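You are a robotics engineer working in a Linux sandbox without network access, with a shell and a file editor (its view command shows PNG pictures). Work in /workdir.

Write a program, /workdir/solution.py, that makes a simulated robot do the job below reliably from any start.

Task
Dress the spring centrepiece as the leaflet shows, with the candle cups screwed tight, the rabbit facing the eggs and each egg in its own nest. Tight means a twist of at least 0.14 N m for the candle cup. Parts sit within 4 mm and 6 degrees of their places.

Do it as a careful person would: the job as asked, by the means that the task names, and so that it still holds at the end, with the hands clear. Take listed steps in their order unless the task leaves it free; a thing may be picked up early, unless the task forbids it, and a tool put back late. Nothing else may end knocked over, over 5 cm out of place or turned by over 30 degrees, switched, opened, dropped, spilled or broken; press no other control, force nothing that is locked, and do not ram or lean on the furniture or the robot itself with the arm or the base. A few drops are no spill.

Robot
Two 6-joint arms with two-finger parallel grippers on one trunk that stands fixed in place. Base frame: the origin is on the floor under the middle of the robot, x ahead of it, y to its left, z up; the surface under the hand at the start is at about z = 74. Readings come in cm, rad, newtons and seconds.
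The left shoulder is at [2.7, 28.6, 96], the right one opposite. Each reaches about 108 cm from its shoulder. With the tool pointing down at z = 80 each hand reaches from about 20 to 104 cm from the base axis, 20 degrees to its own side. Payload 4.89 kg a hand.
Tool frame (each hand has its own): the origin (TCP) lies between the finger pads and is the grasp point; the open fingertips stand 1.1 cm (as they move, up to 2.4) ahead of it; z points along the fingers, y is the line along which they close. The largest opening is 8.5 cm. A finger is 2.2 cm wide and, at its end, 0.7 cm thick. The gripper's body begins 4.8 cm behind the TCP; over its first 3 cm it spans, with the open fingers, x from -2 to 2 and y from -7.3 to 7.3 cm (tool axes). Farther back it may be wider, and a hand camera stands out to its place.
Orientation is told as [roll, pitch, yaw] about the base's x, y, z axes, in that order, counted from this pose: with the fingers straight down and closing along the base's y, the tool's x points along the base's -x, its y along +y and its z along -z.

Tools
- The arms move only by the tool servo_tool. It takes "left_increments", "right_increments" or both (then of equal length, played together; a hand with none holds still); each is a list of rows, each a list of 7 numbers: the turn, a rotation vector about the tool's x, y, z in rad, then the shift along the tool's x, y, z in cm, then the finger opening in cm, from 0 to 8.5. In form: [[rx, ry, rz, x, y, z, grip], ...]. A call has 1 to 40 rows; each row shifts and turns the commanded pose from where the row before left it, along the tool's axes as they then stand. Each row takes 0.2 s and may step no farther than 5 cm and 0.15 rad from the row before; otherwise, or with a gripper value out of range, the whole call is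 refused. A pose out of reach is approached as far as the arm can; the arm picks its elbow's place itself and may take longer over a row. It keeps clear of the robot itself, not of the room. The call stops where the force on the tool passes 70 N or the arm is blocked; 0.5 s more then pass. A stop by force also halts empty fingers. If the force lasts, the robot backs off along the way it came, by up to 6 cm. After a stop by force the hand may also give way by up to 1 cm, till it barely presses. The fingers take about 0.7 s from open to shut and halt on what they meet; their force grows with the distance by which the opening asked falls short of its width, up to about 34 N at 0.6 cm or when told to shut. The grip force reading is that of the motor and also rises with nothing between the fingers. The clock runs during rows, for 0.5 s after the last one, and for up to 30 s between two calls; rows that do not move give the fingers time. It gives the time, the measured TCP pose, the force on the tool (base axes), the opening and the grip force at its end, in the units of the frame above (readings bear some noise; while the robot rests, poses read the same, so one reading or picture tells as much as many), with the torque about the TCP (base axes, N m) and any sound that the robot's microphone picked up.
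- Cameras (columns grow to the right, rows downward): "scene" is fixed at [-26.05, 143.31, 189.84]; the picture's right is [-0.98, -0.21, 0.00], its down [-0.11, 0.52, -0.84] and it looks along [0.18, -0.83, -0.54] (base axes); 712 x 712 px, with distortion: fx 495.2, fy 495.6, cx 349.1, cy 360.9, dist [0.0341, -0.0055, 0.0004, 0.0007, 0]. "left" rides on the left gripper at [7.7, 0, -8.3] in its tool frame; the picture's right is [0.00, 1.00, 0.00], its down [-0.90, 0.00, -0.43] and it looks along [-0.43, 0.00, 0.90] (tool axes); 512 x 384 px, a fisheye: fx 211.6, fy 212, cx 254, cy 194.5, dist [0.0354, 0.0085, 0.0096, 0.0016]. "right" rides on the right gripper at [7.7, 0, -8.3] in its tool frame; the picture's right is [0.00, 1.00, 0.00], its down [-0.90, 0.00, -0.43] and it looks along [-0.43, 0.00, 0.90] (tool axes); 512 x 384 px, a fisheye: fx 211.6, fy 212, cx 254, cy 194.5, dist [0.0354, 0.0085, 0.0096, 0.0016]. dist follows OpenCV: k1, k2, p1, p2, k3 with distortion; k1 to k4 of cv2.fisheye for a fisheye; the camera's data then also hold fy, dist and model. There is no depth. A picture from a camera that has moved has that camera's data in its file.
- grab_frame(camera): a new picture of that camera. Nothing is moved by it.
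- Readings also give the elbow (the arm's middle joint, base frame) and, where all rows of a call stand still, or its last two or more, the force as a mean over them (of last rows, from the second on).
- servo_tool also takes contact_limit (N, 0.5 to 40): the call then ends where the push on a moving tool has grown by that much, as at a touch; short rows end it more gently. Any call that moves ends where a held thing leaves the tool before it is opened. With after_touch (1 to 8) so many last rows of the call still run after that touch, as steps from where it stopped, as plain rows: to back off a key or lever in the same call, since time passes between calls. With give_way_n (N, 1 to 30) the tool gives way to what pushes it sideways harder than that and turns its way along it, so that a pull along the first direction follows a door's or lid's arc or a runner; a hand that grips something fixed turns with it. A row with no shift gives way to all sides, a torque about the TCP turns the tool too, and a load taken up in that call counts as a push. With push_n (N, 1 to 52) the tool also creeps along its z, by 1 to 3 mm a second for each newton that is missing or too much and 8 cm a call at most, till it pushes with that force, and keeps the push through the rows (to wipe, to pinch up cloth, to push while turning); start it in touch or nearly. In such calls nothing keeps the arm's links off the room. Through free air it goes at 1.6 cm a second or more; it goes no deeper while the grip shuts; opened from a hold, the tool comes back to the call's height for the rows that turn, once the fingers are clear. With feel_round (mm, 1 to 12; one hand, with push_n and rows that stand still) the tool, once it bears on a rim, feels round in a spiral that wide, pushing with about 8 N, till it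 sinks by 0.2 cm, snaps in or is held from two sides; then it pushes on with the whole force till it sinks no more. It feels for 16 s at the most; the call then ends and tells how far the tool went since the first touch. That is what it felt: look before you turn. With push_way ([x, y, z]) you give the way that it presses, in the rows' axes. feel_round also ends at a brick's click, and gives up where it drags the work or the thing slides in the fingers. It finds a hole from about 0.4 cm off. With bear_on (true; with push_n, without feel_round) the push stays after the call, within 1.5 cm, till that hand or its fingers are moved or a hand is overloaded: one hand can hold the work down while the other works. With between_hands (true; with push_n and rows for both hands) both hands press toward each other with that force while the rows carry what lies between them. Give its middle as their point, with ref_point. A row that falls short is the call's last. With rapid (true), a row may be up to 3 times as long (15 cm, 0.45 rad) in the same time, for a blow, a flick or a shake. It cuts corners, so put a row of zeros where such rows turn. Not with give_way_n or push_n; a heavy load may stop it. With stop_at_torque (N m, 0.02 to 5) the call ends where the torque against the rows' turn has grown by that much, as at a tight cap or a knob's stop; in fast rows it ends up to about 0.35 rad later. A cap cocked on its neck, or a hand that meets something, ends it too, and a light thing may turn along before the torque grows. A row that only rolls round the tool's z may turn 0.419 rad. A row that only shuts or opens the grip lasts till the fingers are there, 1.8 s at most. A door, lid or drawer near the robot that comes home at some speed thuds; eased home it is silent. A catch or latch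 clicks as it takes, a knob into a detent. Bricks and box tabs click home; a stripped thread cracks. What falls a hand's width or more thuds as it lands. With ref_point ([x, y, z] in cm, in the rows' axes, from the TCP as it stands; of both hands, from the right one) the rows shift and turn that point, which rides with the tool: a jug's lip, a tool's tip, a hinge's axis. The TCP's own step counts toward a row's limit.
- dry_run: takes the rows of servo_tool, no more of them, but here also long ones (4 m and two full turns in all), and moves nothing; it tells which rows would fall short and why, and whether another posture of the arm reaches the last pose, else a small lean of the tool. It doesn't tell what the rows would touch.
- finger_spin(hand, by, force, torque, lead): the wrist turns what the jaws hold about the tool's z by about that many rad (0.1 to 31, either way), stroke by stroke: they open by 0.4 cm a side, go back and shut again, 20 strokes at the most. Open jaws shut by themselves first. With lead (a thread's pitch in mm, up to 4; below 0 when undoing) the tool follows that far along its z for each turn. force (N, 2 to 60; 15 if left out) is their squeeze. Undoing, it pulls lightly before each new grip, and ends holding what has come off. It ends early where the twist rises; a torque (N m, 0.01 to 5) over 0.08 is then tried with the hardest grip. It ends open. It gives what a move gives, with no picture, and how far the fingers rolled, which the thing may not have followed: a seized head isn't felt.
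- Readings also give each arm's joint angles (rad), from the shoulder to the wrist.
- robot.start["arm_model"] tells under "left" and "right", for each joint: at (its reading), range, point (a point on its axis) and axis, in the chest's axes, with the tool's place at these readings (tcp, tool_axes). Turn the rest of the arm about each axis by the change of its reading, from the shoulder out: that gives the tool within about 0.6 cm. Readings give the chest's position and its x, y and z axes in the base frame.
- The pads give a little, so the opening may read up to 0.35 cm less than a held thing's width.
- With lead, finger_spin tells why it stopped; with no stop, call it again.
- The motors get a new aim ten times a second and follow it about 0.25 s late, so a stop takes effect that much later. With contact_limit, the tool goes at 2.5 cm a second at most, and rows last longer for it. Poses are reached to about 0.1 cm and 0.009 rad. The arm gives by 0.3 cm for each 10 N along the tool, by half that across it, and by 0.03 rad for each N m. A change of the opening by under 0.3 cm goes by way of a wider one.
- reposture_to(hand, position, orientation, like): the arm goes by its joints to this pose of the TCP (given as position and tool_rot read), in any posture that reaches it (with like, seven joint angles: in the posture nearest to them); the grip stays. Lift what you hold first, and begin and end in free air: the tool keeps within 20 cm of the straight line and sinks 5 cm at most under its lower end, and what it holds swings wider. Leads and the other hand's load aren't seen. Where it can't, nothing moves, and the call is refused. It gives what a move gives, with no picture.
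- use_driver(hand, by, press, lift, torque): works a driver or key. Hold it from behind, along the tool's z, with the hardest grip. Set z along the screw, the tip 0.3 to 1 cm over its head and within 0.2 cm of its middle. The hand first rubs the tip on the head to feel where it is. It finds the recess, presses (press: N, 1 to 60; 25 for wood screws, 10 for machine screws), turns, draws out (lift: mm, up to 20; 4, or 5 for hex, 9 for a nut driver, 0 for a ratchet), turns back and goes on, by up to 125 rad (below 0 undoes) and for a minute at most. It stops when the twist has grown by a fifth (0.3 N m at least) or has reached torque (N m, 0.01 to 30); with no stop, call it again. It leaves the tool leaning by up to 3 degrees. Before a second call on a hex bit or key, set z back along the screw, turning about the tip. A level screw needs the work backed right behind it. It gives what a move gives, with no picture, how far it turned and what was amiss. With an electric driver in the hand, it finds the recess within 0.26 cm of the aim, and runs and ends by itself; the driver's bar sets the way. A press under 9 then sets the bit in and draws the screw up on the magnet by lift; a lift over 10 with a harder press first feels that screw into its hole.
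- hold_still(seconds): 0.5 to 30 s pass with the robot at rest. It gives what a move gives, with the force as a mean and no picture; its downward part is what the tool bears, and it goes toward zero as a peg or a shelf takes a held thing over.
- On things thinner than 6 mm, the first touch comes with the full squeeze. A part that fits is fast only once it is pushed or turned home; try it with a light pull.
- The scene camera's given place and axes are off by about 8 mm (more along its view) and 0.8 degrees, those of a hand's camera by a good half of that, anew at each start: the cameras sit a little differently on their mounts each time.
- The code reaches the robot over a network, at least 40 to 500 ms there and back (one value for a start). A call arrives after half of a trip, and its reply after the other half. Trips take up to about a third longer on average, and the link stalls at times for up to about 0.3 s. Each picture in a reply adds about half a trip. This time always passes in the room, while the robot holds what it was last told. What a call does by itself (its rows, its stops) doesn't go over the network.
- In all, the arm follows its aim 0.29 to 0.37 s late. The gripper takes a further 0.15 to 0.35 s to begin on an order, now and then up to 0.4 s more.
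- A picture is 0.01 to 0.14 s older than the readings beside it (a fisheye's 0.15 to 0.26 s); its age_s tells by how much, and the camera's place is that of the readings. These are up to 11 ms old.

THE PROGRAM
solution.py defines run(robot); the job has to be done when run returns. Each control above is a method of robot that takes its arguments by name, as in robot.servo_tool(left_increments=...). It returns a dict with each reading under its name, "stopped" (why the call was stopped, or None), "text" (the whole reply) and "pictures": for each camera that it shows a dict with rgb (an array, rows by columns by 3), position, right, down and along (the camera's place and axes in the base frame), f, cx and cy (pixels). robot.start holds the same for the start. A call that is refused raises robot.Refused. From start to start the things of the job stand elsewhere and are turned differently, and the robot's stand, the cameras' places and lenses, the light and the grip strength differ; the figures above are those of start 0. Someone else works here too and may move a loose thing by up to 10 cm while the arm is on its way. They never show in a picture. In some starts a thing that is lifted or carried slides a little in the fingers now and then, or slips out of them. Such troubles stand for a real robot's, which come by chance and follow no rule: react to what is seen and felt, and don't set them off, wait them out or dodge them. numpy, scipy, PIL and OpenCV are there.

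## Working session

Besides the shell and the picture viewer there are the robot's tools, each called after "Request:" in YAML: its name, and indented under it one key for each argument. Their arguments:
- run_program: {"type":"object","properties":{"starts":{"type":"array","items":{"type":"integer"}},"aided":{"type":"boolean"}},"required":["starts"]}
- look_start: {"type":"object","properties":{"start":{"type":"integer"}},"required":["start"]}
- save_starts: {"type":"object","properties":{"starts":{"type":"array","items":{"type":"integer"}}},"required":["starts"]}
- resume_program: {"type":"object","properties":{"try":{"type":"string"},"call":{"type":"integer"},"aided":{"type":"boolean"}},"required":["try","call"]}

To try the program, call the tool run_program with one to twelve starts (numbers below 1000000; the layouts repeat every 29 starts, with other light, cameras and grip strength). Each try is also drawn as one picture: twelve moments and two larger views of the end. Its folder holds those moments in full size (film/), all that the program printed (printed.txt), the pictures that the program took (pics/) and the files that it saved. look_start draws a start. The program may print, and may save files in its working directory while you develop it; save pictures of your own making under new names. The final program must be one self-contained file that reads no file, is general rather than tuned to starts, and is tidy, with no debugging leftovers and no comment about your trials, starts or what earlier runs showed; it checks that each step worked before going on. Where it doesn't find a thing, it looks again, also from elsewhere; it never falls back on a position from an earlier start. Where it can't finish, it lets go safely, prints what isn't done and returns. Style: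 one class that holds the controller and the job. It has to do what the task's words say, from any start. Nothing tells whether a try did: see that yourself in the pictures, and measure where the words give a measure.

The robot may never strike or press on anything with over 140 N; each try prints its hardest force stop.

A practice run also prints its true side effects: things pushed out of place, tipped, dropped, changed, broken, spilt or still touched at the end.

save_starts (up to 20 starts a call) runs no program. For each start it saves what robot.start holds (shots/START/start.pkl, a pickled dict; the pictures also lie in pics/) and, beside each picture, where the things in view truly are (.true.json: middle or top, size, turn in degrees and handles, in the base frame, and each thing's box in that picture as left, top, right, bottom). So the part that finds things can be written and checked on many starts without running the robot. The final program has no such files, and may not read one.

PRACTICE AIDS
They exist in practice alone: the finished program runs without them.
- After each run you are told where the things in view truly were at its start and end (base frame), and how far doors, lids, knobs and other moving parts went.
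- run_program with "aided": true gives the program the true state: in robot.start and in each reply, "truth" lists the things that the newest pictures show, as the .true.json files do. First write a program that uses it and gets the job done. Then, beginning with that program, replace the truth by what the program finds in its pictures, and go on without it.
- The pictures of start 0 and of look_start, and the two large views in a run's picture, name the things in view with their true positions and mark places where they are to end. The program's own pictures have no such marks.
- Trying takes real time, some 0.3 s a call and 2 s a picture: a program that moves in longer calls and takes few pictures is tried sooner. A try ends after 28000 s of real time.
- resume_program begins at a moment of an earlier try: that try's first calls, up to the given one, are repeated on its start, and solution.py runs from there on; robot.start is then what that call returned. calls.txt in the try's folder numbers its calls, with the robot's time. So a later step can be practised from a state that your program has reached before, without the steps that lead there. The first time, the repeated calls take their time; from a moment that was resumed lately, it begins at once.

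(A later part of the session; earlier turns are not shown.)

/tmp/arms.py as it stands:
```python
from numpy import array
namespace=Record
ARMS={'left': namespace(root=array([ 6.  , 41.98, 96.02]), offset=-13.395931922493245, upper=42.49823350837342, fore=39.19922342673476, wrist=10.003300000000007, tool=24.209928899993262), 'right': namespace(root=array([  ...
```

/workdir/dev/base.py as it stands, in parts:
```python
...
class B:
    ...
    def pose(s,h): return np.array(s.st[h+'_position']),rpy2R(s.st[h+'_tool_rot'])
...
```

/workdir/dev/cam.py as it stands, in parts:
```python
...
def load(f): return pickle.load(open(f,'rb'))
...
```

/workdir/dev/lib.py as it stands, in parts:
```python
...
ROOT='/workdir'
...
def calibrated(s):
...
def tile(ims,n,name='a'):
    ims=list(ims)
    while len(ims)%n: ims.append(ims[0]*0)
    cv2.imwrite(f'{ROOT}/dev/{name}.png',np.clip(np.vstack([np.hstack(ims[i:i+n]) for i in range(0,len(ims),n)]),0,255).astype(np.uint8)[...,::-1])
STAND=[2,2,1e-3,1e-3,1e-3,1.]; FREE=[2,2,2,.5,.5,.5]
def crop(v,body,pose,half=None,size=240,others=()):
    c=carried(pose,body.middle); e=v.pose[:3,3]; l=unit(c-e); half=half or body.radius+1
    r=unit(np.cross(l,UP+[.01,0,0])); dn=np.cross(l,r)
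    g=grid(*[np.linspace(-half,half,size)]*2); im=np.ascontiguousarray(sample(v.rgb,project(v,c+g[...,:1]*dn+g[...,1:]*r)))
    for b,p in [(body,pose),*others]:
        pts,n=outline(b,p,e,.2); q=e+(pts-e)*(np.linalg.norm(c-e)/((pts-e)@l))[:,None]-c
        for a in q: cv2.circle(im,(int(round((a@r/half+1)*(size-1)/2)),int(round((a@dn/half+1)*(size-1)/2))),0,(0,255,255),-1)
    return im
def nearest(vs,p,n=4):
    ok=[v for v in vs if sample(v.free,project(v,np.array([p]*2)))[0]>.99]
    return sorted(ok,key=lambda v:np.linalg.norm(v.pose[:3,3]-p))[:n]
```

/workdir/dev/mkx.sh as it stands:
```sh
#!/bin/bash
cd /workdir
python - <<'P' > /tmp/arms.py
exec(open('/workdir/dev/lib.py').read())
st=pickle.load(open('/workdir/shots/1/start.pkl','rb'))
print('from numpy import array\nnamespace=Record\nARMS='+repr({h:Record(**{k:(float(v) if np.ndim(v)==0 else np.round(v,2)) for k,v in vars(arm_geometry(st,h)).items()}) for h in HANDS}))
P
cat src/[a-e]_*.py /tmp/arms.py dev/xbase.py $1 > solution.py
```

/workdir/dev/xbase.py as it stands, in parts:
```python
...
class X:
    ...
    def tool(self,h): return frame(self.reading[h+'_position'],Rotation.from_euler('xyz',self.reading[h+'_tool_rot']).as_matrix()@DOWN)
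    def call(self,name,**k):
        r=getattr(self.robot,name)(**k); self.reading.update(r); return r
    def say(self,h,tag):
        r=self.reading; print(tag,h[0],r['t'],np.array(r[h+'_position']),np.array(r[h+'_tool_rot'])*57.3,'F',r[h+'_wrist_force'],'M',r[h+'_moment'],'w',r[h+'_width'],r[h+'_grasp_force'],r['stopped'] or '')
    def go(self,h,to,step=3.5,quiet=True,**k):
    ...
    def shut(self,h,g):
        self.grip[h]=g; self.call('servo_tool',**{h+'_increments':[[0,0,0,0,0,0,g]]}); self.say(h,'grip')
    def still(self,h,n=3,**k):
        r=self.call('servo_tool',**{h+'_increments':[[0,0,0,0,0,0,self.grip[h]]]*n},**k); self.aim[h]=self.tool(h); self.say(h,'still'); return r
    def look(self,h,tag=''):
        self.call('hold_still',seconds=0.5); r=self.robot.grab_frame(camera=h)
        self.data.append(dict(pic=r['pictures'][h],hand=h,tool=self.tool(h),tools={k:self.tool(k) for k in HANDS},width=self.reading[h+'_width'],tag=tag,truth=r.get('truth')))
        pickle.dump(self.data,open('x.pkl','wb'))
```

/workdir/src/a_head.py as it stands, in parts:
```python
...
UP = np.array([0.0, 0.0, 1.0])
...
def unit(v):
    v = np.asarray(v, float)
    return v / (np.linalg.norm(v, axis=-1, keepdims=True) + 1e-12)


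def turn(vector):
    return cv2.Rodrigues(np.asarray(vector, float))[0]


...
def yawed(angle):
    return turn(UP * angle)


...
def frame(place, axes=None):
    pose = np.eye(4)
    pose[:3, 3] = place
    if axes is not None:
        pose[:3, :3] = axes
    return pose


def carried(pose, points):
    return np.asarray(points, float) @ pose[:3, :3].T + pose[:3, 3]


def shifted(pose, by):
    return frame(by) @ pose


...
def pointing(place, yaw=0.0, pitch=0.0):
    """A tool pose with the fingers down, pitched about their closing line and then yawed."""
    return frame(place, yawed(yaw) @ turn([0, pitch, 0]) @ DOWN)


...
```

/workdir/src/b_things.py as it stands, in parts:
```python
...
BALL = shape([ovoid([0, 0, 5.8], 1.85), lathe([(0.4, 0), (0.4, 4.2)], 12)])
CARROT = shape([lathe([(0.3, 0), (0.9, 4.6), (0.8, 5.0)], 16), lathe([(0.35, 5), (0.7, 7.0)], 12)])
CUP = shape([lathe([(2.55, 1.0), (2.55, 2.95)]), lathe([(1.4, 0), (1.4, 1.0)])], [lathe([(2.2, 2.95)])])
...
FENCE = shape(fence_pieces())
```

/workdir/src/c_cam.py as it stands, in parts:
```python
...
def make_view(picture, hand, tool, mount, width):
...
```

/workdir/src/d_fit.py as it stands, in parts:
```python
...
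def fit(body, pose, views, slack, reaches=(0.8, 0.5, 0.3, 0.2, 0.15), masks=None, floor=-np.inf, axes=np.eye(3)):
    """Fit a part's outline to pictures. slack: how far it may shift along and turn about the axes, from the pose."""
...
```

```bash
cd /workdir && head -3 runs/011_start1/printed.txt; cat runs/011_start1/calls.txt | tail -8 | cut -c1-200; cat >> dev/lib.py <<'E'
def xviews(run,s):
    m,bed=pickle.load(open(f'{ROOT}/dev/cache/cal{s}.pkl','rb')); d=pickle.load(open(f'{ROOT}/runs/{run}_start{s}/x.pkl','rb'))
    vs=[make_view(e['pic'],e['hand'],e['tool'],m[e['hand']],e['width']) for e in d]
    for v,e in zip(vs,d): v.tag=e['tag']; v.tools=e['tools']; v.truth=e['truth']
    return vs,bed
E
python - <<'E'
exec(open('/workdir/dev/lib.py').read())
vs,bed=xviews('011',1)
held=np.linalg.inv(vs[1].tools['left'])@frame([44.27,10.71,74])
tile([crop(v,CUP,v.tools['left']@held if i else frame([44.27,10.71,74]),4.5,400) for i,v in enumerate(vs)],5)
E
```

```text
go l 10.4 [44.29 10.76 76.85] [ 0.    0.   -0.11] F [-0.7, 0.3, 0.3] M [-0.02, -0.02, 0.0] w 7.05 0.0 
grip l 12.9 [44.29 10.76 76.85] [ 0.    0.   -0.11] F [-0.4, -0.7, 0.4] M [0.06, 0.0, 0.02] w 5.0 27.6 
go l 15.9 [44.23 10.79 90.01] [0.   0.11 0.  ] F [0.2, -0.4, -0.8] M [0.0, 0.02, 0.02] w 5.0 28.2 
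40 51.6 s hold_still
41 51.7 s grab_frame
42 57.8 s servo_tool
43 58.9 s hold_still
44 59.0 s grab_frame
45 102.5 s finger_spin
46 103.7 s hold_still
47 103.8 s grab_frame
```

View /workdir/dev/a.png

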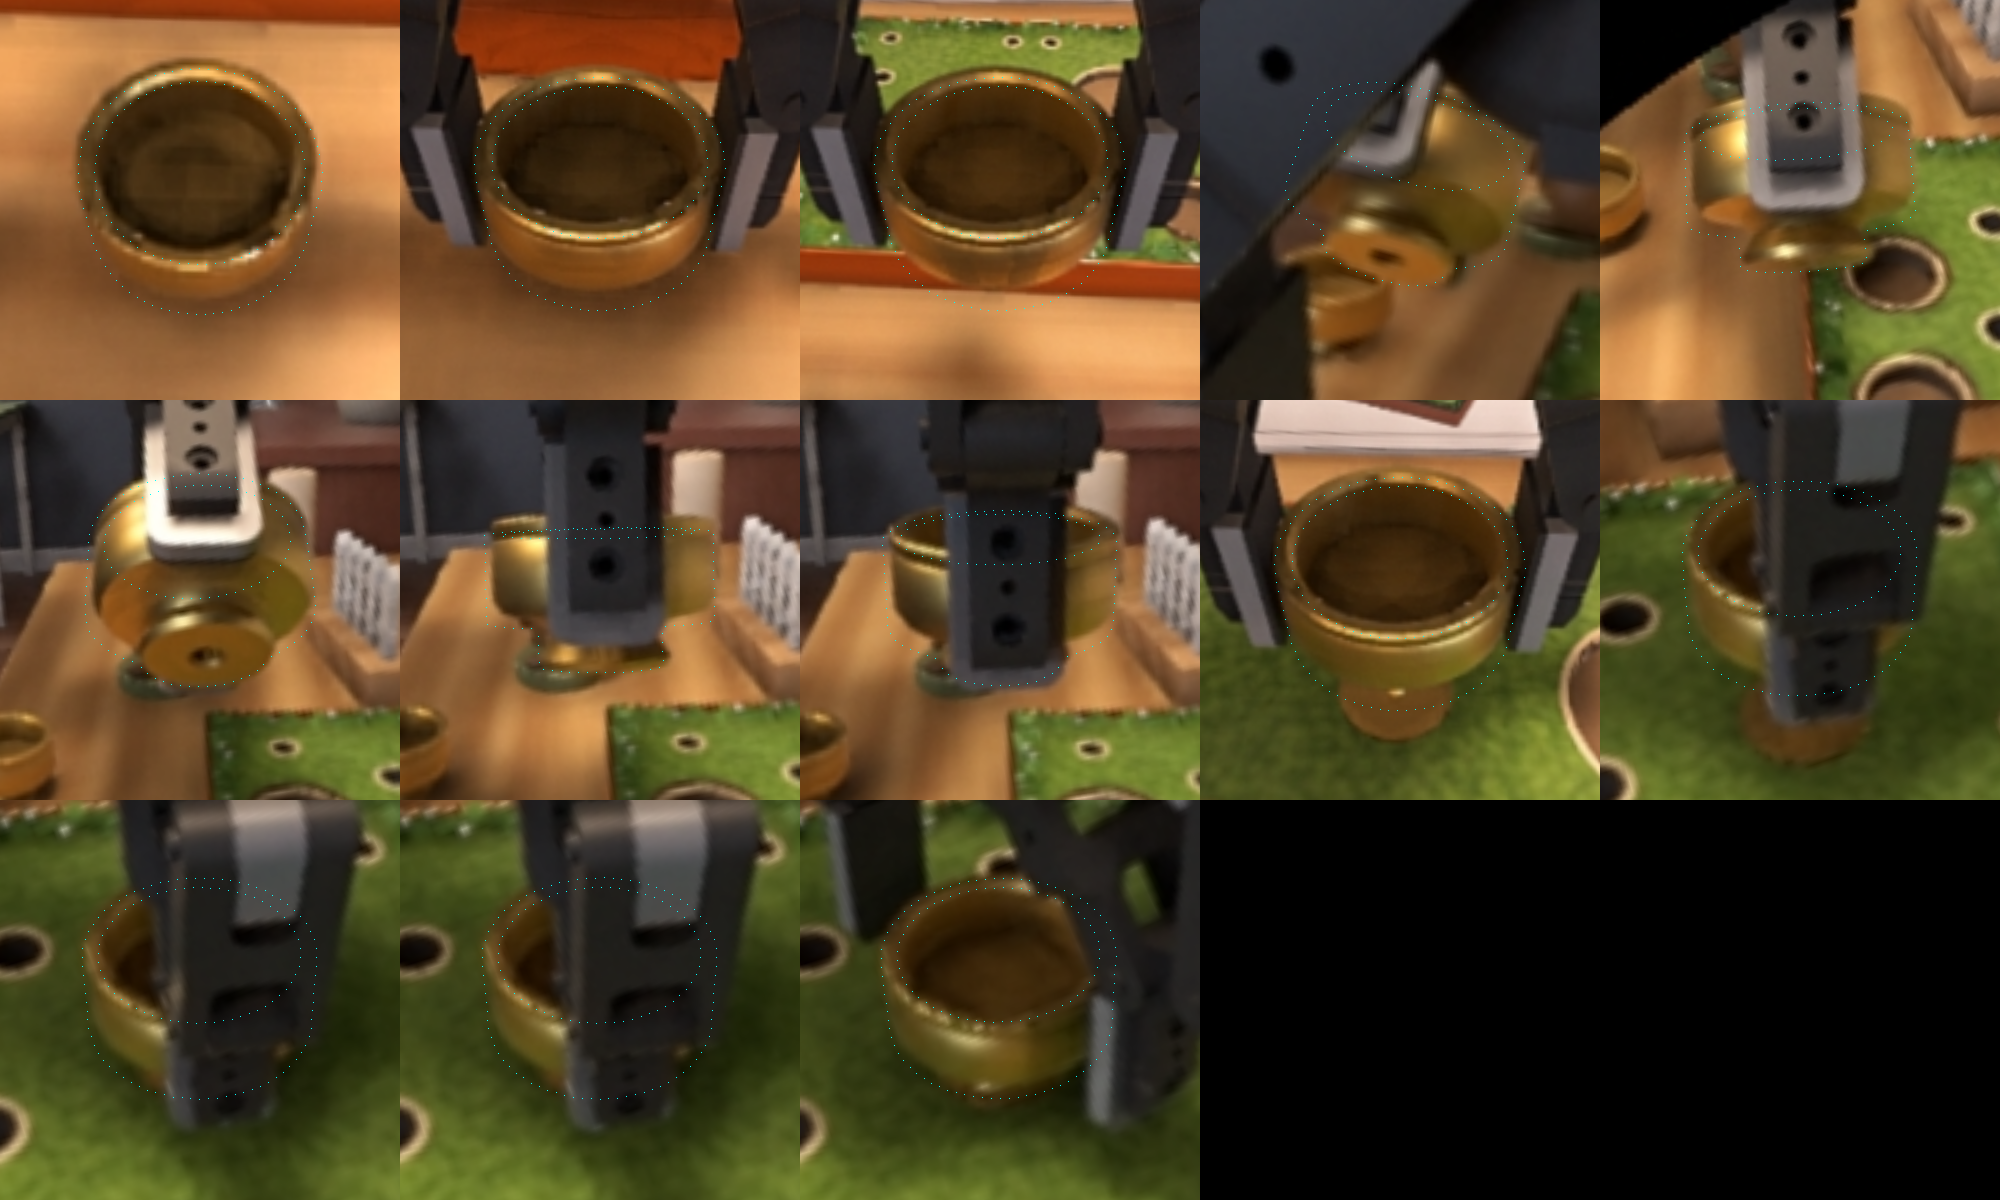

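```bash
cd /workdir && cat > dev/x2.py <<'E'
BED=frame([60.67,3.88,74],yawed(np.radians(-1.668)))
def tail(r): print(' | '.join(l for l in r['text'].split('\n') if not l.startswith(('left_','right_','chest'))))
def run(robot):
    c=X(robot); L,R='left','right'
    for i in range(3):
        r=c.call('finger_spin',hand=L,by=20,force=15,torque=.2,lead=1.0); tail(r); c.say(L,'spin'); c.look(R,'spun')
        print({k:v for k,v in r.items() if not k.startswith(('left','right','chest','text','truth','pic'))})
        if r['fingers rolled']<19: break
    c.aim[L]=c.tool(L); c.shut(L,0)
    for k in range(6):
        r=c.call('servo_tool',left_increments=[[0,0,.02,0,0,0,0]]*2+[[0,0,0,0,0,0,0]]*2,stop_at_torque=.25); c.say(L,'twist')
        if r['stopped'] or abs(r['left_moment'][2])>.22: break
    c.aim[L]=c.tool(L); c.look(R,'tw'); c.shut(L,7); c.go(L,shifted(c.aim[L],[0,0,6])); c.look(L,'done'); c.look(R,'done')
E
dev/mkx.sh dev/x2.py
```

```text
(no output)
```

Request:
resume_program:
  try: "011_start1"
  call: 46
  aided: true

```text
start 1: the program ran to its end; ended at 168 s after 15 calls; force stops 0; side effects: none; picture: runs/012_start1/film.png
truly, at the start (base frame, cm): moss bed middle [60.7, 3.9, 76.0], turned -92.0 degrees; picket fence middle [61.9, 34.1, 78.7], turned -83.0 degrees; picket fence middle [67.4, 34.8, 78.7], turned -83.0 degrees; picket fence middle [72.8, 35.4, 78.7], turned -83.0 degrees; wooden carrot middle [54.1, -19.8, 78.5], turned -100.0 degrees; boxwood ball middle [65.7, -40.6, 75.8], turned 141.0 degrees; wooden carrot middle [59.2, -20.7, 78.5], turned -100.0 degrees; boxwood ball middle [42.7, -18.9, 75.8], turned -15.0 degrees; wooden carrot middle [64.4, -21.6, 78.5], turned -100.0 degrees; boxwood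 ball middle [80.0, -28.0, 75.8], turned 113.0 degrees; wooden carrot middle [69.5, -22.5, 78.5], turned -100.0 degrees; boxwood ball middle [74.9, -20.3, 75.8], turned -172.0 degrees; wooden egg middle [44.6, -27.0, 76.4], turned 99.0 degrees; wooden egg middle [44.2, -1.7, 76.4], turned 167.0 degrees; wooden egg middle [50.7, -41.9, 76.4], turned -119.0 degrees; wooden egg middle [45.5, -8.2, 76.4], turned -89.0 degrees
truly, at the end (base frame, cm): moss bed middle [60.7, 3.9, 76.0], turned -92.0 degrees; picket fence middle [61.9, 34.1, 78.7], turned -83.0 degrees; picket fence middle [67.4, 34.8, 78.7], turned -83.0 degrees; picket fence middle [72.8, 35.4, 78.7], turned -83.0 degrees; wooden carrot middle [54.1, -19.8, 78.5], turned -100.0 degrees; boxwood ball middle [65.7, -40.6, 75.8], turned 141.0 degrees; wooden carrot middle [59.2, -20.7, 78.5], turned -100.0 degrees; boxwood ball middle [42.7, -18.9, 75.8], turned -15.0 degrees; wooden carrot middle [64.4, -21.6, 78.5], turned -100.0 degrees; boxwood ball middle [80.0, -28.0, 75.8], turned 113.0 degrees; wooden carrot middle [69.5, -22.5, 78.5], turned -100.0 degrees; boxwood ball middle [74.9, -20.3, 75.8], turned -172.0 degrees; wooden egg middle [44.6, -27.0, 76.4], turned 99.0 degrees; wooden egg middle [44.2, -1.7, 76.4], turned 167.0 degrees; wooden egg middle [50.7, -41.9, 76.4], turned -119.0 degrees; wooden egg middle [45.5, -8.2, 76.4], turned -89.0 degrees
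t: 153.0 | fingers rolled: 6.667 | strokes: 5 | stopped: the twist at the wrist rose to the torque asked for
spin l 153.0 [63.35 11.58 80.04] [ 0.63 -0.92  1.2 ] F [0.8, -0.4, -0.3] M [0.0, 0.03, 0.03] w 7.49 0.1 the twist at the wrist rose to the torque asked for
{'stopped': 'the twist at the wrist rose to the torque asked for', 't': 153.0, 'fingers rolled': 6.667, 'strokes': 5}
grip l 156.4 [63.36 11.58 80.05] [ 0.63 -0.92  1.2 ] F [-0.2, 0.1, 0.5] M [-0.03, 0.01, 0.02] w 4.95 27.6 
twist l 158.8 [63.36 11.58 80.05] [ 0.63 -0.92 -0.69] F [0.4, -0.6, 0.3] M [0.0, -0.03, 0.21] w 4.91 27.7 
twist l 160.3 [63.36 11.57 80.05] [ 0.57 -0.8  -3.09] F [-0.3, -1.0, -1.0] M [-0.02, 0.0, 0.22] w 4.91 27.9 
twist l 161.8 [63.36 11.57 80.05] [ 0.57 -0.8  -5.5 ] F [-0.3, -0.6, -0.4] M [-0.02, 0.03, 0.25] w 4.91 27.7 
grip l 164.4 [63.36 11.57 80.05] [ 0.69 -0.92 -6.02] F [-0.2, 0.6, 0.0] M [-0.03, 0.01, 0.03] w 7.02 0.0
```

```bash
cd /workdir && tail -2 runs/012_start1/calls.txt; cat > dev/t_fit2.py <<'E'
exec(open('/workdir/dev/lib.py').read())
vs,bed,T,m=calibrated(1); ims=[]
for t in T:
    n=nearest(vs,np.array(t['centre']))
    if 'ball' in t['name']:
        fs=[]
        for a in np.arange(0,6.28,.3):
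            R=yawed(a)@turn([0,np.pi/2,0]); fs.append(fit(BALL,frame(np.array(t['centre'])-R[:,2]*3.8,R),n[:2],FREE,(1,.6)))
        f=fit(BALL,max(fs,key=lambda f:f.score).pose,n,FREE); body=BALL
        print(carried(f.pose,[0,0,5.8]),f.pose[:3,2],carried(f.pose,[0,0,3.8])-t['centre'],f.score,f.spread)
    elif 'carrot' in t['name'] and t['centre'][0]<60:
        f=fit(CARROT,frame(np.array(t['centre'])-[0,0,3.75]),n,STAND); body=CARROT; print(f.pose[:3,3],t['centre'],f.score)
    elif 'fence' in t['name'] and t['centre'][0]<70:
        f=fit(FENCE,frame(np.array(t['centre'])-[0,0,3.7],yawed(np.radians(t['yaw']+90))),n,STAND,floor=76.7); body=FENCE; print(f.pose[:3,3],t['centre'],f.score)
    else: continue
    ims+=[crop(v,body,f.pose) for v in (n*2)[:4]]
tile(ims,8)
E
python dev/t_fit2.py
```

```text
60 168.0 s hold_still
61 168.1 s grab_frame
[61.88 34.11 75.  ] [61.9, 34.1, 78.7] 0.6834092653313846
[67.39 34.71 75.  ] [67.4, 34.8, 78.7] 0.7250542070574724
[ 54.14 -19.78  74.75] [54.1, -19.8, 78.5] 0.562172644807946
[ 66.9  -38.99  75.74] [0.63 0.78 0.  ] [-0.06  0.05 -0.06] 0.9156136170644033 [0.03 0.04 0.04 0.11 0.13 0.01]
[ 59.31 -20.85  74.75] [59.2, -20.7, 78.5] 0.6700755698613523
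[ 42.25 -20.84  75.8 ] [-0.27 -0.96 -0.03] [ 0.08 -0.01  0.05] 0.9198120407934784 [0.02 0.04 0.06 0.04 0.13 0.01]
[ 81.87 -27.19  75.66] [ 0.92  0.39 -0.03] [ 0.03  0.03 -0.08] 0.9412469897891745 [0.05 0.03 0.06 0.17 0.07 0.01]
[ 74.51 -18.33  75.82] [-0.17  0.99  0.02] [-0.06 -0.   -0.03] 0.8925341886642402 [0.04 0.03 0.06 0.04 0.16 0.02]
```

View /workdir/dev/a.png

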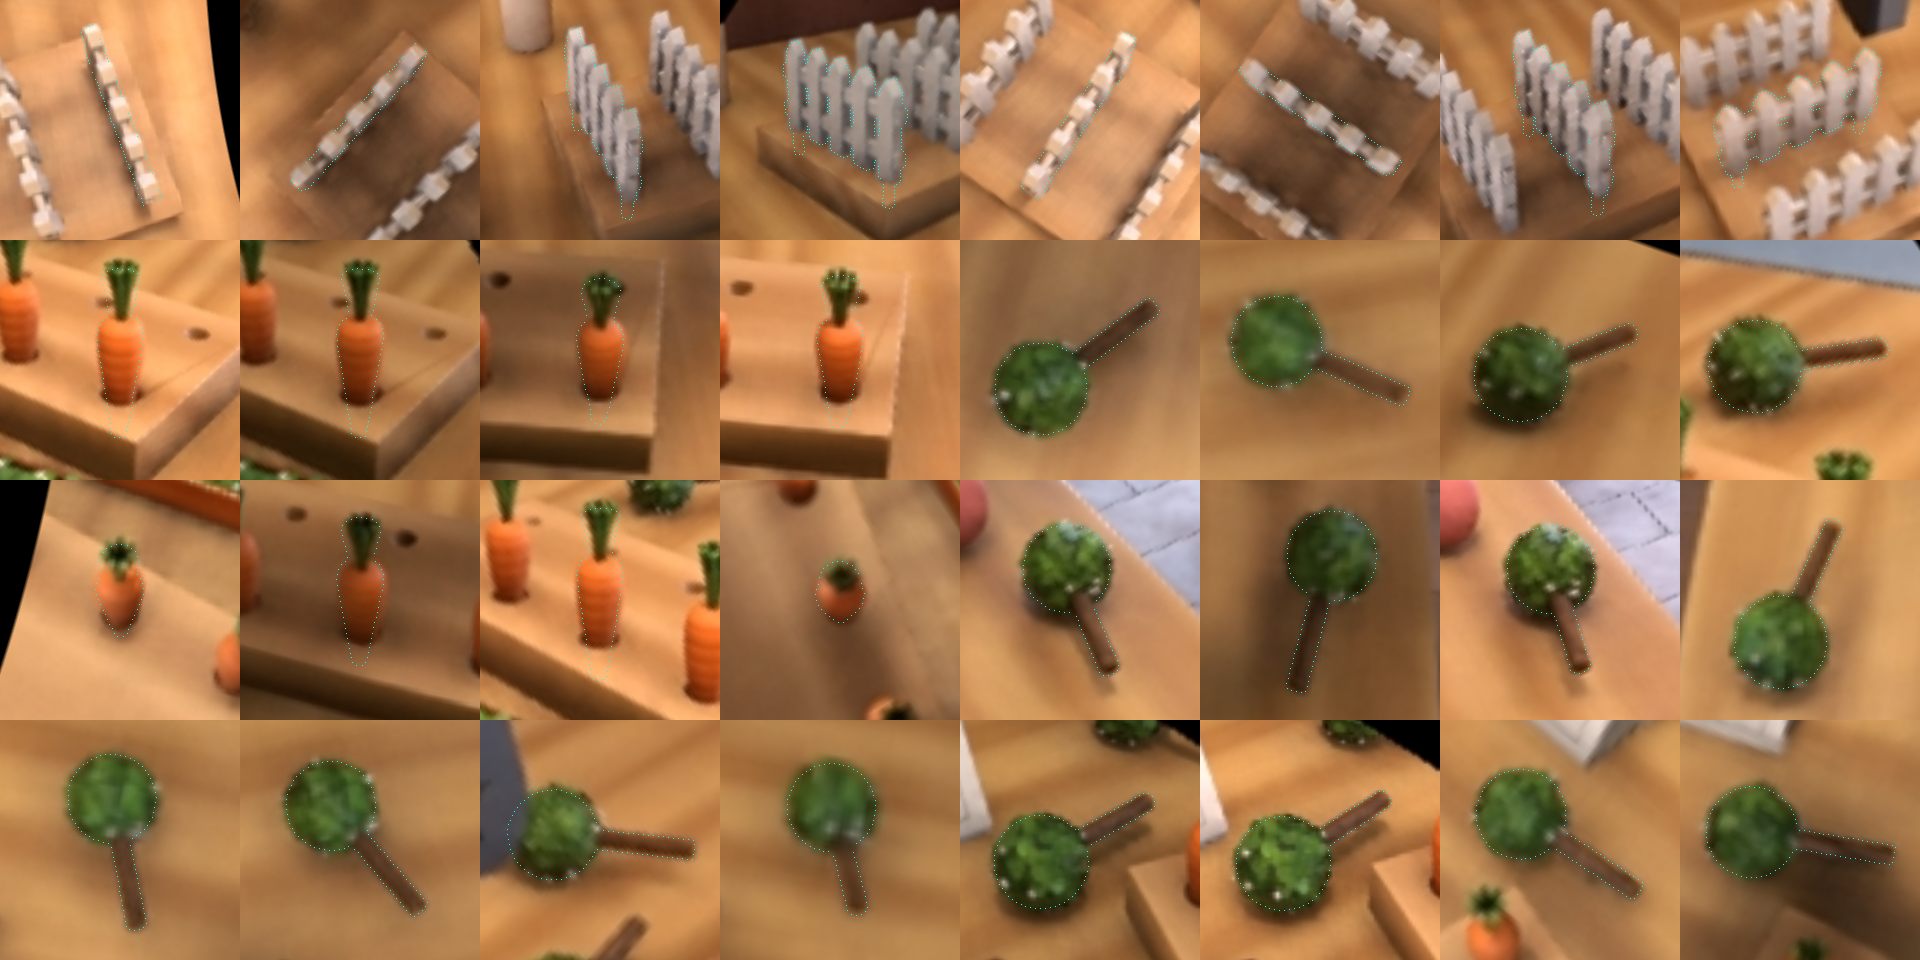

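```bash
cd /workdir && cat > dev/x3.py <<'E'
BED=frame([60.67,3.88,74],yawed(np.radians(-1.668)))
L,R='left','right'
def move_part(c,h,P,G,Q,opening,tag,feel=0,clear=2.5):
    o=R if h==L else L
    pick=P@G; back=pick@frame([0,0,-8])
    c.grip[h]=opening
    c.go(h,shifted(back,[0,0,10])); c.go(h,back); c.look(h,tag+' pre'); c.go(h,pick,1.5,contact_limit=6); c.shut(h,0); c.look(h,tag+' held')
    G=np.linalg.inv(P)@c.tool(h)
    c.go(h,shifted(c.aim[h],[0,0,4]),1.,quiet=False); c.go(h,shifted(c.aim[h],[0,0,11])); c.look(h,tag+' held')
    to=Q@G
    c.go(h,shifted(to,[0,0,13])); c.go(h,shifted(to,[0,0,clear])); c.look(h,tag+' over'); c.look(o,tag+' over')
    c.go(h,shifted(to,[0,0,-2.5]),.3,quiet=False,contact_limit=4)
    print(tag,'part at',carried(np.linalg.inv(BED),(c.tool(h)@np.linalg.inv(G))[:3,3]))
    if feel:
        way=(-UP@c.tool(h)[:3,:3]).tolist()
        r=c.still(h,push_n=feel,feel_round=3,push_way=way); print(tag,'part at',carried(np.linalg.inv(BED),(c.tool(h)@np.linalg.inv(G))[:3,3]))
    c.look(o,tag+' in'); c.shut(h,opening); c.go(h,c.aim[h]@frame([0,0,-7]),1.5); c.look(h,tag+' after'); c.look(o,tag+' after'); c.go(h,shifted(c.aim[h],[0,0,10]))
def run(robot):
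    c=X(robot)
    c.go(L,shifted(c.aim[L],[0,0,12])); c.go(R,pointing([68,-14,94]))
    move_part(c,L,frame([48.62,32.9,74],yawed(np.radians(175.4))),pointing([.5,0,7.3],np.pi),BED@frame([2.18,0,2.83],yawed(np.pi)),7,'rabbit')
    c.go(L,pointing([62,10,99]))
    move_part(c,R,frame([54.12,-19.79,74.78]),pointing([0,0,5.4]),BED@frame([-2.0,-12.2,2.83]),4,'carrot',clear=1)
    z=unit([.63,.78,0]); A=np.array([-UP,np.cross(z,-UP),z]).T
    move_part(c,R,frame(np.array([66.9,-38.99,75.8])-5.8*z,A),pointing([0,0,5.8],0,-np.pi/4)@frame([0,0,-1.25]),BED@frame([-6.6,-14.9,2.83],yawed(np.pi/2)),5.5,'ball',8,clear=1)
    c.go(L,pointing([60,16,98]))
    move_part(c,R,frame([44.2,-1.68,74]),pointing([0,0,3.9]),BED@frame([-6.6,-3.12,2.83]),5.2,'egg',clear=1)
    c.go(R,pointing([68,-12,97]))
    move_part(c,L,frame([59.9,51.5,74]),pointing([0,0,8.5]),BED@frame([2.4,7.8,6.2]),6.5,'candle',clear=1)
E
dev/mkx.sh dev/x3.py
```

```text
(no output)
```

Request:
resume_program:
  try: "012_start1"
  call: 60
  aided: true

```text
start 1: the program ran to its end; ended at 368 s after 146 calls; force stops 0; side effects: none; picture: runs/013_start1/film.png
truly, at the start (base frame, cm): moss bed middle [60.7, 3.9, 76.0], turned -92.0 degrees; picket fence middle [61.9, 34.1, 78.7], turned -83.0 degrees; picket fence middle [67.4, 34.8, 78.7], turned -83.0 degrees; picket fence middle [72.8, 35.4, 78.7], turned -83.0 degrees; wooden carrot middle [54.1, -19.8, 78.5], turned -100.0 degrees; boxwood ball middle [65.7, -40.6, 75.8], turned 141.0 degrees; wooden carrot middle [59.2, -20.7, 78.5], turned -100.0 degrees; boxwood ball middle [42.7, -18.9, 75.8], turned -15.0 degrees; wooden carrot middle [64.4, -21.6, 78.5], turned -100.0 degrees; boxwood ball middle [80.0, -28.0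, 75.8], turned 113.0 degrees; wooden carrot middle [69.5, -22.5, 78.5], turned -100.0 degrees; boxwood ball middle [74.9, -20.3, 75.8], turned -172.0 degrees; wooden egg middle [44.6, -27.0, 76.4], turned 99.0 degrees; wooden egg middle [44.2, -1.7, 76.4], turned 167.0 degrees; wooden egg middle [50.7, -41.9, 76.4], turned -119.0 degrees; wooden egg middle [45.5, -8.2, 76.4], turned -89.0 degrees
truly, at the end (base frame, cm): moss bed middle [60.7, 3.9, 76.0], turned -92.0 degrees; picket fence middle [61.9, 34.1, 78.7], turned -83.0 degrees; picket fence middle [67.4, 34.8, 78.7], turned -83.0 degrees; picket fence middle [72.8, 35.4, 78.7], turned -83.0 degrees; wooden carrot middle [58.2, -8.3, 78.7], turned -102.0 degrees; boxwood ball middle [53.6, -10.8, 78.8], turned 178.0 degrees; wooden carrot middle [59.2, -20.7, 78.5], turned -100.0 degrees; boxwood ball middle [42.7, -18.9, 75.8], turned -15.0 degrees; wooden carrot middle [64.4, -21.6, 78.5], turned -100.0 degrees; boxwood ball middle [80.0, -28.0, 75.8], turned 113.0 degrees; wooden carrot middle [69.5, -22.5, 78.5], turned -100.0 degrees; boxwood ball middle [74.9, -20.3, 75.8], turned -172.0 degrees; wooden egg middle [44.6, -27.0, 76.4], turned 99.0 degrees; wooden egg middle [53.8, 1.0, 78.1], turned 166.0 degrees; wooden egg middle [50.7, -41.9, 76.4], turned -119.0 degrees; wooden egg middle [45.5, -8.2, 76.4], turned -89.0 degrees
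17 -0.17 -0.11] F [-0.5, 0.0, 0.3] M [-0.03, 0.0, 0.01] w 1.79 28.2 
go r 229.8 [58.18 -8.25 80.43] [ 0.29 -0.57 -1.72] F [0.8, -1.0, 1.0] M [-0.01, 0.01, -0.01] w 1.78 27.7 stopped in row 12 (right hand): the force on the tool changed by as much as was asked; the commanded pose now lies on the row's line, as far along as the tool got
carrot part at [ -2.02 -12.19   1.  ]
grip r 232.4 [58.18 -8.25 80.43] [ 0.29 -0.57 -1.72] F [-0.2, -0.9, 0.0] M [0.03, -0.01, -0.01] w 4.01 0.0 
grip r 250.5 [ 67.38 -38.28  76.64] [ 0.4  45.21 51.28] F [-0.2, -0.6, -0.6] M [0.01, -0.04, 0.02] w 3.56 27.9 
go r 253.3 [ 67.37 -38.29  80.71] [ 0.4  45.21 51.28] F [0.6, 0.1, 0.2] M [0.01, 0.01, -0.01] w 3.56 27.4 
go r 267.4 [ 53.55 -11.68  81.93] [ -0.23 -44.69  88.53] F [-0.3, -0.2, 0.3] M [-0.02, -0.03, -0.02] w 3.56 27.5 stopped in row 11 (right hand): the force on the tool changed by as much as was asked; the commanded pose now lies on the row's line, as far along as the tool got
ball part at [ -6.55 -14.93   1.27]
still r 284.9 [ 53.58 -11.56  81.59] [  0.63 -45.1   86.81] F [2.0, -3.8, 5.7] M [-0.09, -0.09, -0.03] w 3.56 27.4 
ball part at [ -6.58 -14.77   0.93]
grip r 288.0 [ 53.58 -11.56  81.6 ] [  0.57 -45.21  86.81] F [0.4, -0.2, 0.5] M [0.0, -0.02, 0.01] w 5.46 0.0 
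grip r 308.5 [43.89 -1.71 77.71] [0.11 0.17 0.69] F [0.1, 1.1, 0.0] M [-0.06, 0.02, -0.04] w 3.33 27.4 
go r 311.3 [44.   -1.72 81.68] [0.11 0.17 0.69] F [0.8, -0.1, -1.4] M [0.0, -0.02, 0.02] w 3.33 27.5 
go r 322.1 [53.53  1.01 79.39] [ 0.29  0.57 -0.34] F [0.7, -0.3, 0.1] M [0.0, -0.04, 0.0] w 3.33 28.4 stopped in row 9 (right hand): the force on the tool changed by as much as was asked; the commanded pose now lies on the row's line, as far along as the tool got
egg part at [-6.77 -3.03  1.68]
grip r 324.8 [53.36  1.   79.45] [ 0.29  0.52 -0.29] F [-0.1, 0.2, -0.4] M [0.01, 0.03, -0.02] w 5.28 0.1 
grip l 344.1 [59.66 51.47 82.61] [-0.11  0.23 -0.11] F [0.9, -0.2, 0.1] M [-0.02, 0.04, 0.01] w 3.98 27.4 
go l 346.9 [59.72 51.49 86.56] [-0.11  0.23 -0.11] F [0.1, 0.5, -1.4] M [0.0, -0.01, -0.01] w 3.98 27.4 
go l 359.2 [62.88 11.59 88.58] [-0.23 -0.11 -1.89] F [1.2, 0.0, 0.2] M [0.07, -0.08, -0.04] w 3.98 27.7 stopped in row 7 (left hand): the force on the tool changed by as much as was asked; the commanded pose now lies on the row's line, as far along as the tool got
candle part at [2.28 7.78 5.97]
grip l 361.9 [62.87 11.6  88.57] [-0.29  0.57 -1.89] F [-0.6, 0.5, 0.2] M [0.0, 0.04, -0.01] w 6.48 0.1
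```

```bash
cd /workdir && cut -c1-170 runs/013_start1/printed.txt
```

```text
grip l 181.0 [48.11 33.12 81.43] [ 0.29  0.   -4.81] F [-0.3, 0.2, 0.4] M [0.02, 0.02, 0.06] w 3.35 27.7 
go l 183.9 [48.12 33.13 85.4 ] [ 0.23  0.   -4.81] F [-0.1, -0.7, -2.0] M [0.0, 0.02, -0.03] w 3.35 27.8 
go l 196.1 [62.32  4.14 84.22] [ 0.46  0.11 -2.12] F [-0.5, 0.2, -0.7] M [0.06, 0.03, 0.0] w 3.35 27.3 stopped in row 11 (left hand): the force on the tool changed by as 
rabbit part at [2.15 0.15 2.79]
grip l 199.0 [62.32  4.14 84.22] [ 0.46  0.17 -2.12] F [0.8, -0.4, 0.0] M [-0.02, -0.03, 0.04] w 6.97 0.0 
grip r 215.5 [ 54.04 -19.79  80.21] [ 0.17 -0.17 -0.11] F [-0.3, -0.3, 0.6] M [0.02, 0.0, -0.03] w 1.79 27.7 
go r 218.3 [ 54.05 -19.69  84.14] [ 0.17 -0.17 -0.11] F [-0.5, 0.0, 0.3] M [-0.03, 0.0, 0.01] w 1.79 28.2 
go r 229.8 [58.18 -8.25 80.43] [ 0.29 -0.57 -1.72] F [0.8, -1.0, 1.0] M [-0.01, 0.01, -0.01] w 1.78 27.7 stopped in row 12 (right hand): the force on the tool changed by 
carrot part at [ -2.02 -12.19   1.  ]
grip r 232.4 [58.18 -8.25 80.43] [ 0.29 -0.57 -1.72] F [-0.2, -0.9, 0.0] M [0.03, -0.01, -0.01] w 4.01 0.0 
grip r 250.5 [ 67.38 -38.28  76.64] [ 0.4  45.21 51.28] F [-0.2, -0.6, -0.6] M [0.01, -0.04, 0.02] w 3.56 27.9 
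go r 253.3 [ 67.37 -38.29  80.71] [ 0.4  45.21 51.28] F [0.6, 0.1, 0.2] M [0.01, 0.01, -0.01] w 3.56 27.4 
go r 267.4 [ 53.55 -11.68  81.93] [ -0.23 -44.69  88.53] F [-0.3, -0.2, 0.3] M [-0.02, -0.03, -0.02] w 3.56 27.5 stopped in row 11 (right hand): the force on the tool cha
ball part at [ -6.55 -14.93   1.27]
still r 284.9 [ 53.58 -11.56  81.59] [  0.63 -45.1   86.81] F [2.0, -3.8, 5.7] M [-0.09, -0.09, -0.03] w 3.56 27.4 
ball part at [ -6.58 -14.77   0.93]
grip r 288.0 [ 53.58 -11.56  81.6 ] [  0.57 -45.21  86.81] F [0.4, -0.2, 0.5] M [0.0, -0.02, 0.01] w 5.46 0.0 
grip r 308.5 [43.89 -1.71 77.71] [0.11 0.17 0.69] F [0.1, 1.1, 0.0] M [-0.06, 0.02, -0.04] w 3.33 27.4 
go r 311.3 [44.   -1.72 81.68] [0.11 0.17 0.69] F [0.8, -0.1, -1.4] M [0.0, -0.02, 0.02] w 3.33 27.5 
go r 322.1 [53.53  1.01 79.39] [ 0.29  0.57 -0.34] F [0.7, -0.3, 0.1] M [0.0, -0.04, 0.0] w 3.33 28.4 stopped in row 9 (right hand): the force on the tool changed by as m
egg part at [-6.77 -3.03  1.68]
grip r 324.8 [53.36  1.   79.45] [ 0.29  0.52 -0.29] F [-0.1, 0.2, -0.4] M [0.01, 0.03, -0.02] w 5.28 0.1 
grip l 344.1 [59.66 51.47 82.61] [-0.11  0.23 -0.11] F [0.9, -0.2, 0.1] M [-0.02, 0.04, 0.01] w 3.98 27.4 
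go l 346.9 [59.72 51.49 86.56] [-0.11  0.23 -0.11] F [0.1, 0.5, -1.4] M [0.0, -0.01, -0.01] w 3.98 27.4 
go l 359.2 [62.88 11.59 88.58] [-0.23 -0.11 -1.89] F [1.2, 0.0, 0.2] M [0.07, -0.08, -0.04] w 3.98 27.7 stopped in row 7 (left hand): the force on the tool changed by as 
candle part at [2.28 7.78 5.97]
grip l 361.9 [62.87 11.6  88.57] [-0.29  0.57 -1.89] F [-0.6, 0.5, 0.2] M [0.0, 0.04, -0.01] w 6.48 0.1 
```

```bash
cd /workdir && python - <<'E'
exec(open('/workdir/dev/lib.py').read())
vs,bed=xviews('013',1)
print([(i,v.hand[0],v.tag) for i,v in enumerate(vs) if 'after' in v.tag])
ims=[]
for v in vs:
    if v.tag.split()[1] in('over','in','after') and not v.tag.startswith('carrot'):
        im=np.ascontiguousarray(v.rgb[:,:]); cv2.putText(im,v.hand[0]+' '+v.tag,(5,20),0,.6,(255,255,0),2); ims.append(cv2.resize(im,(400,300)))
tile(ims,5)
E
```

```text
[(6, 'l', 'rabbit after'), (7, 'r', 'rabbit after'), (14, 'r', 'carrot after'), (15, 'l', 'carrot after'), (22, 'r', 'ball after'), (23, 'l', 'ball after'), (30, 'r', 'egg after'), (31, 'l', 'egg after'), (38, 'l', 'candle after'), (39, 'r', 'candle after')]
```

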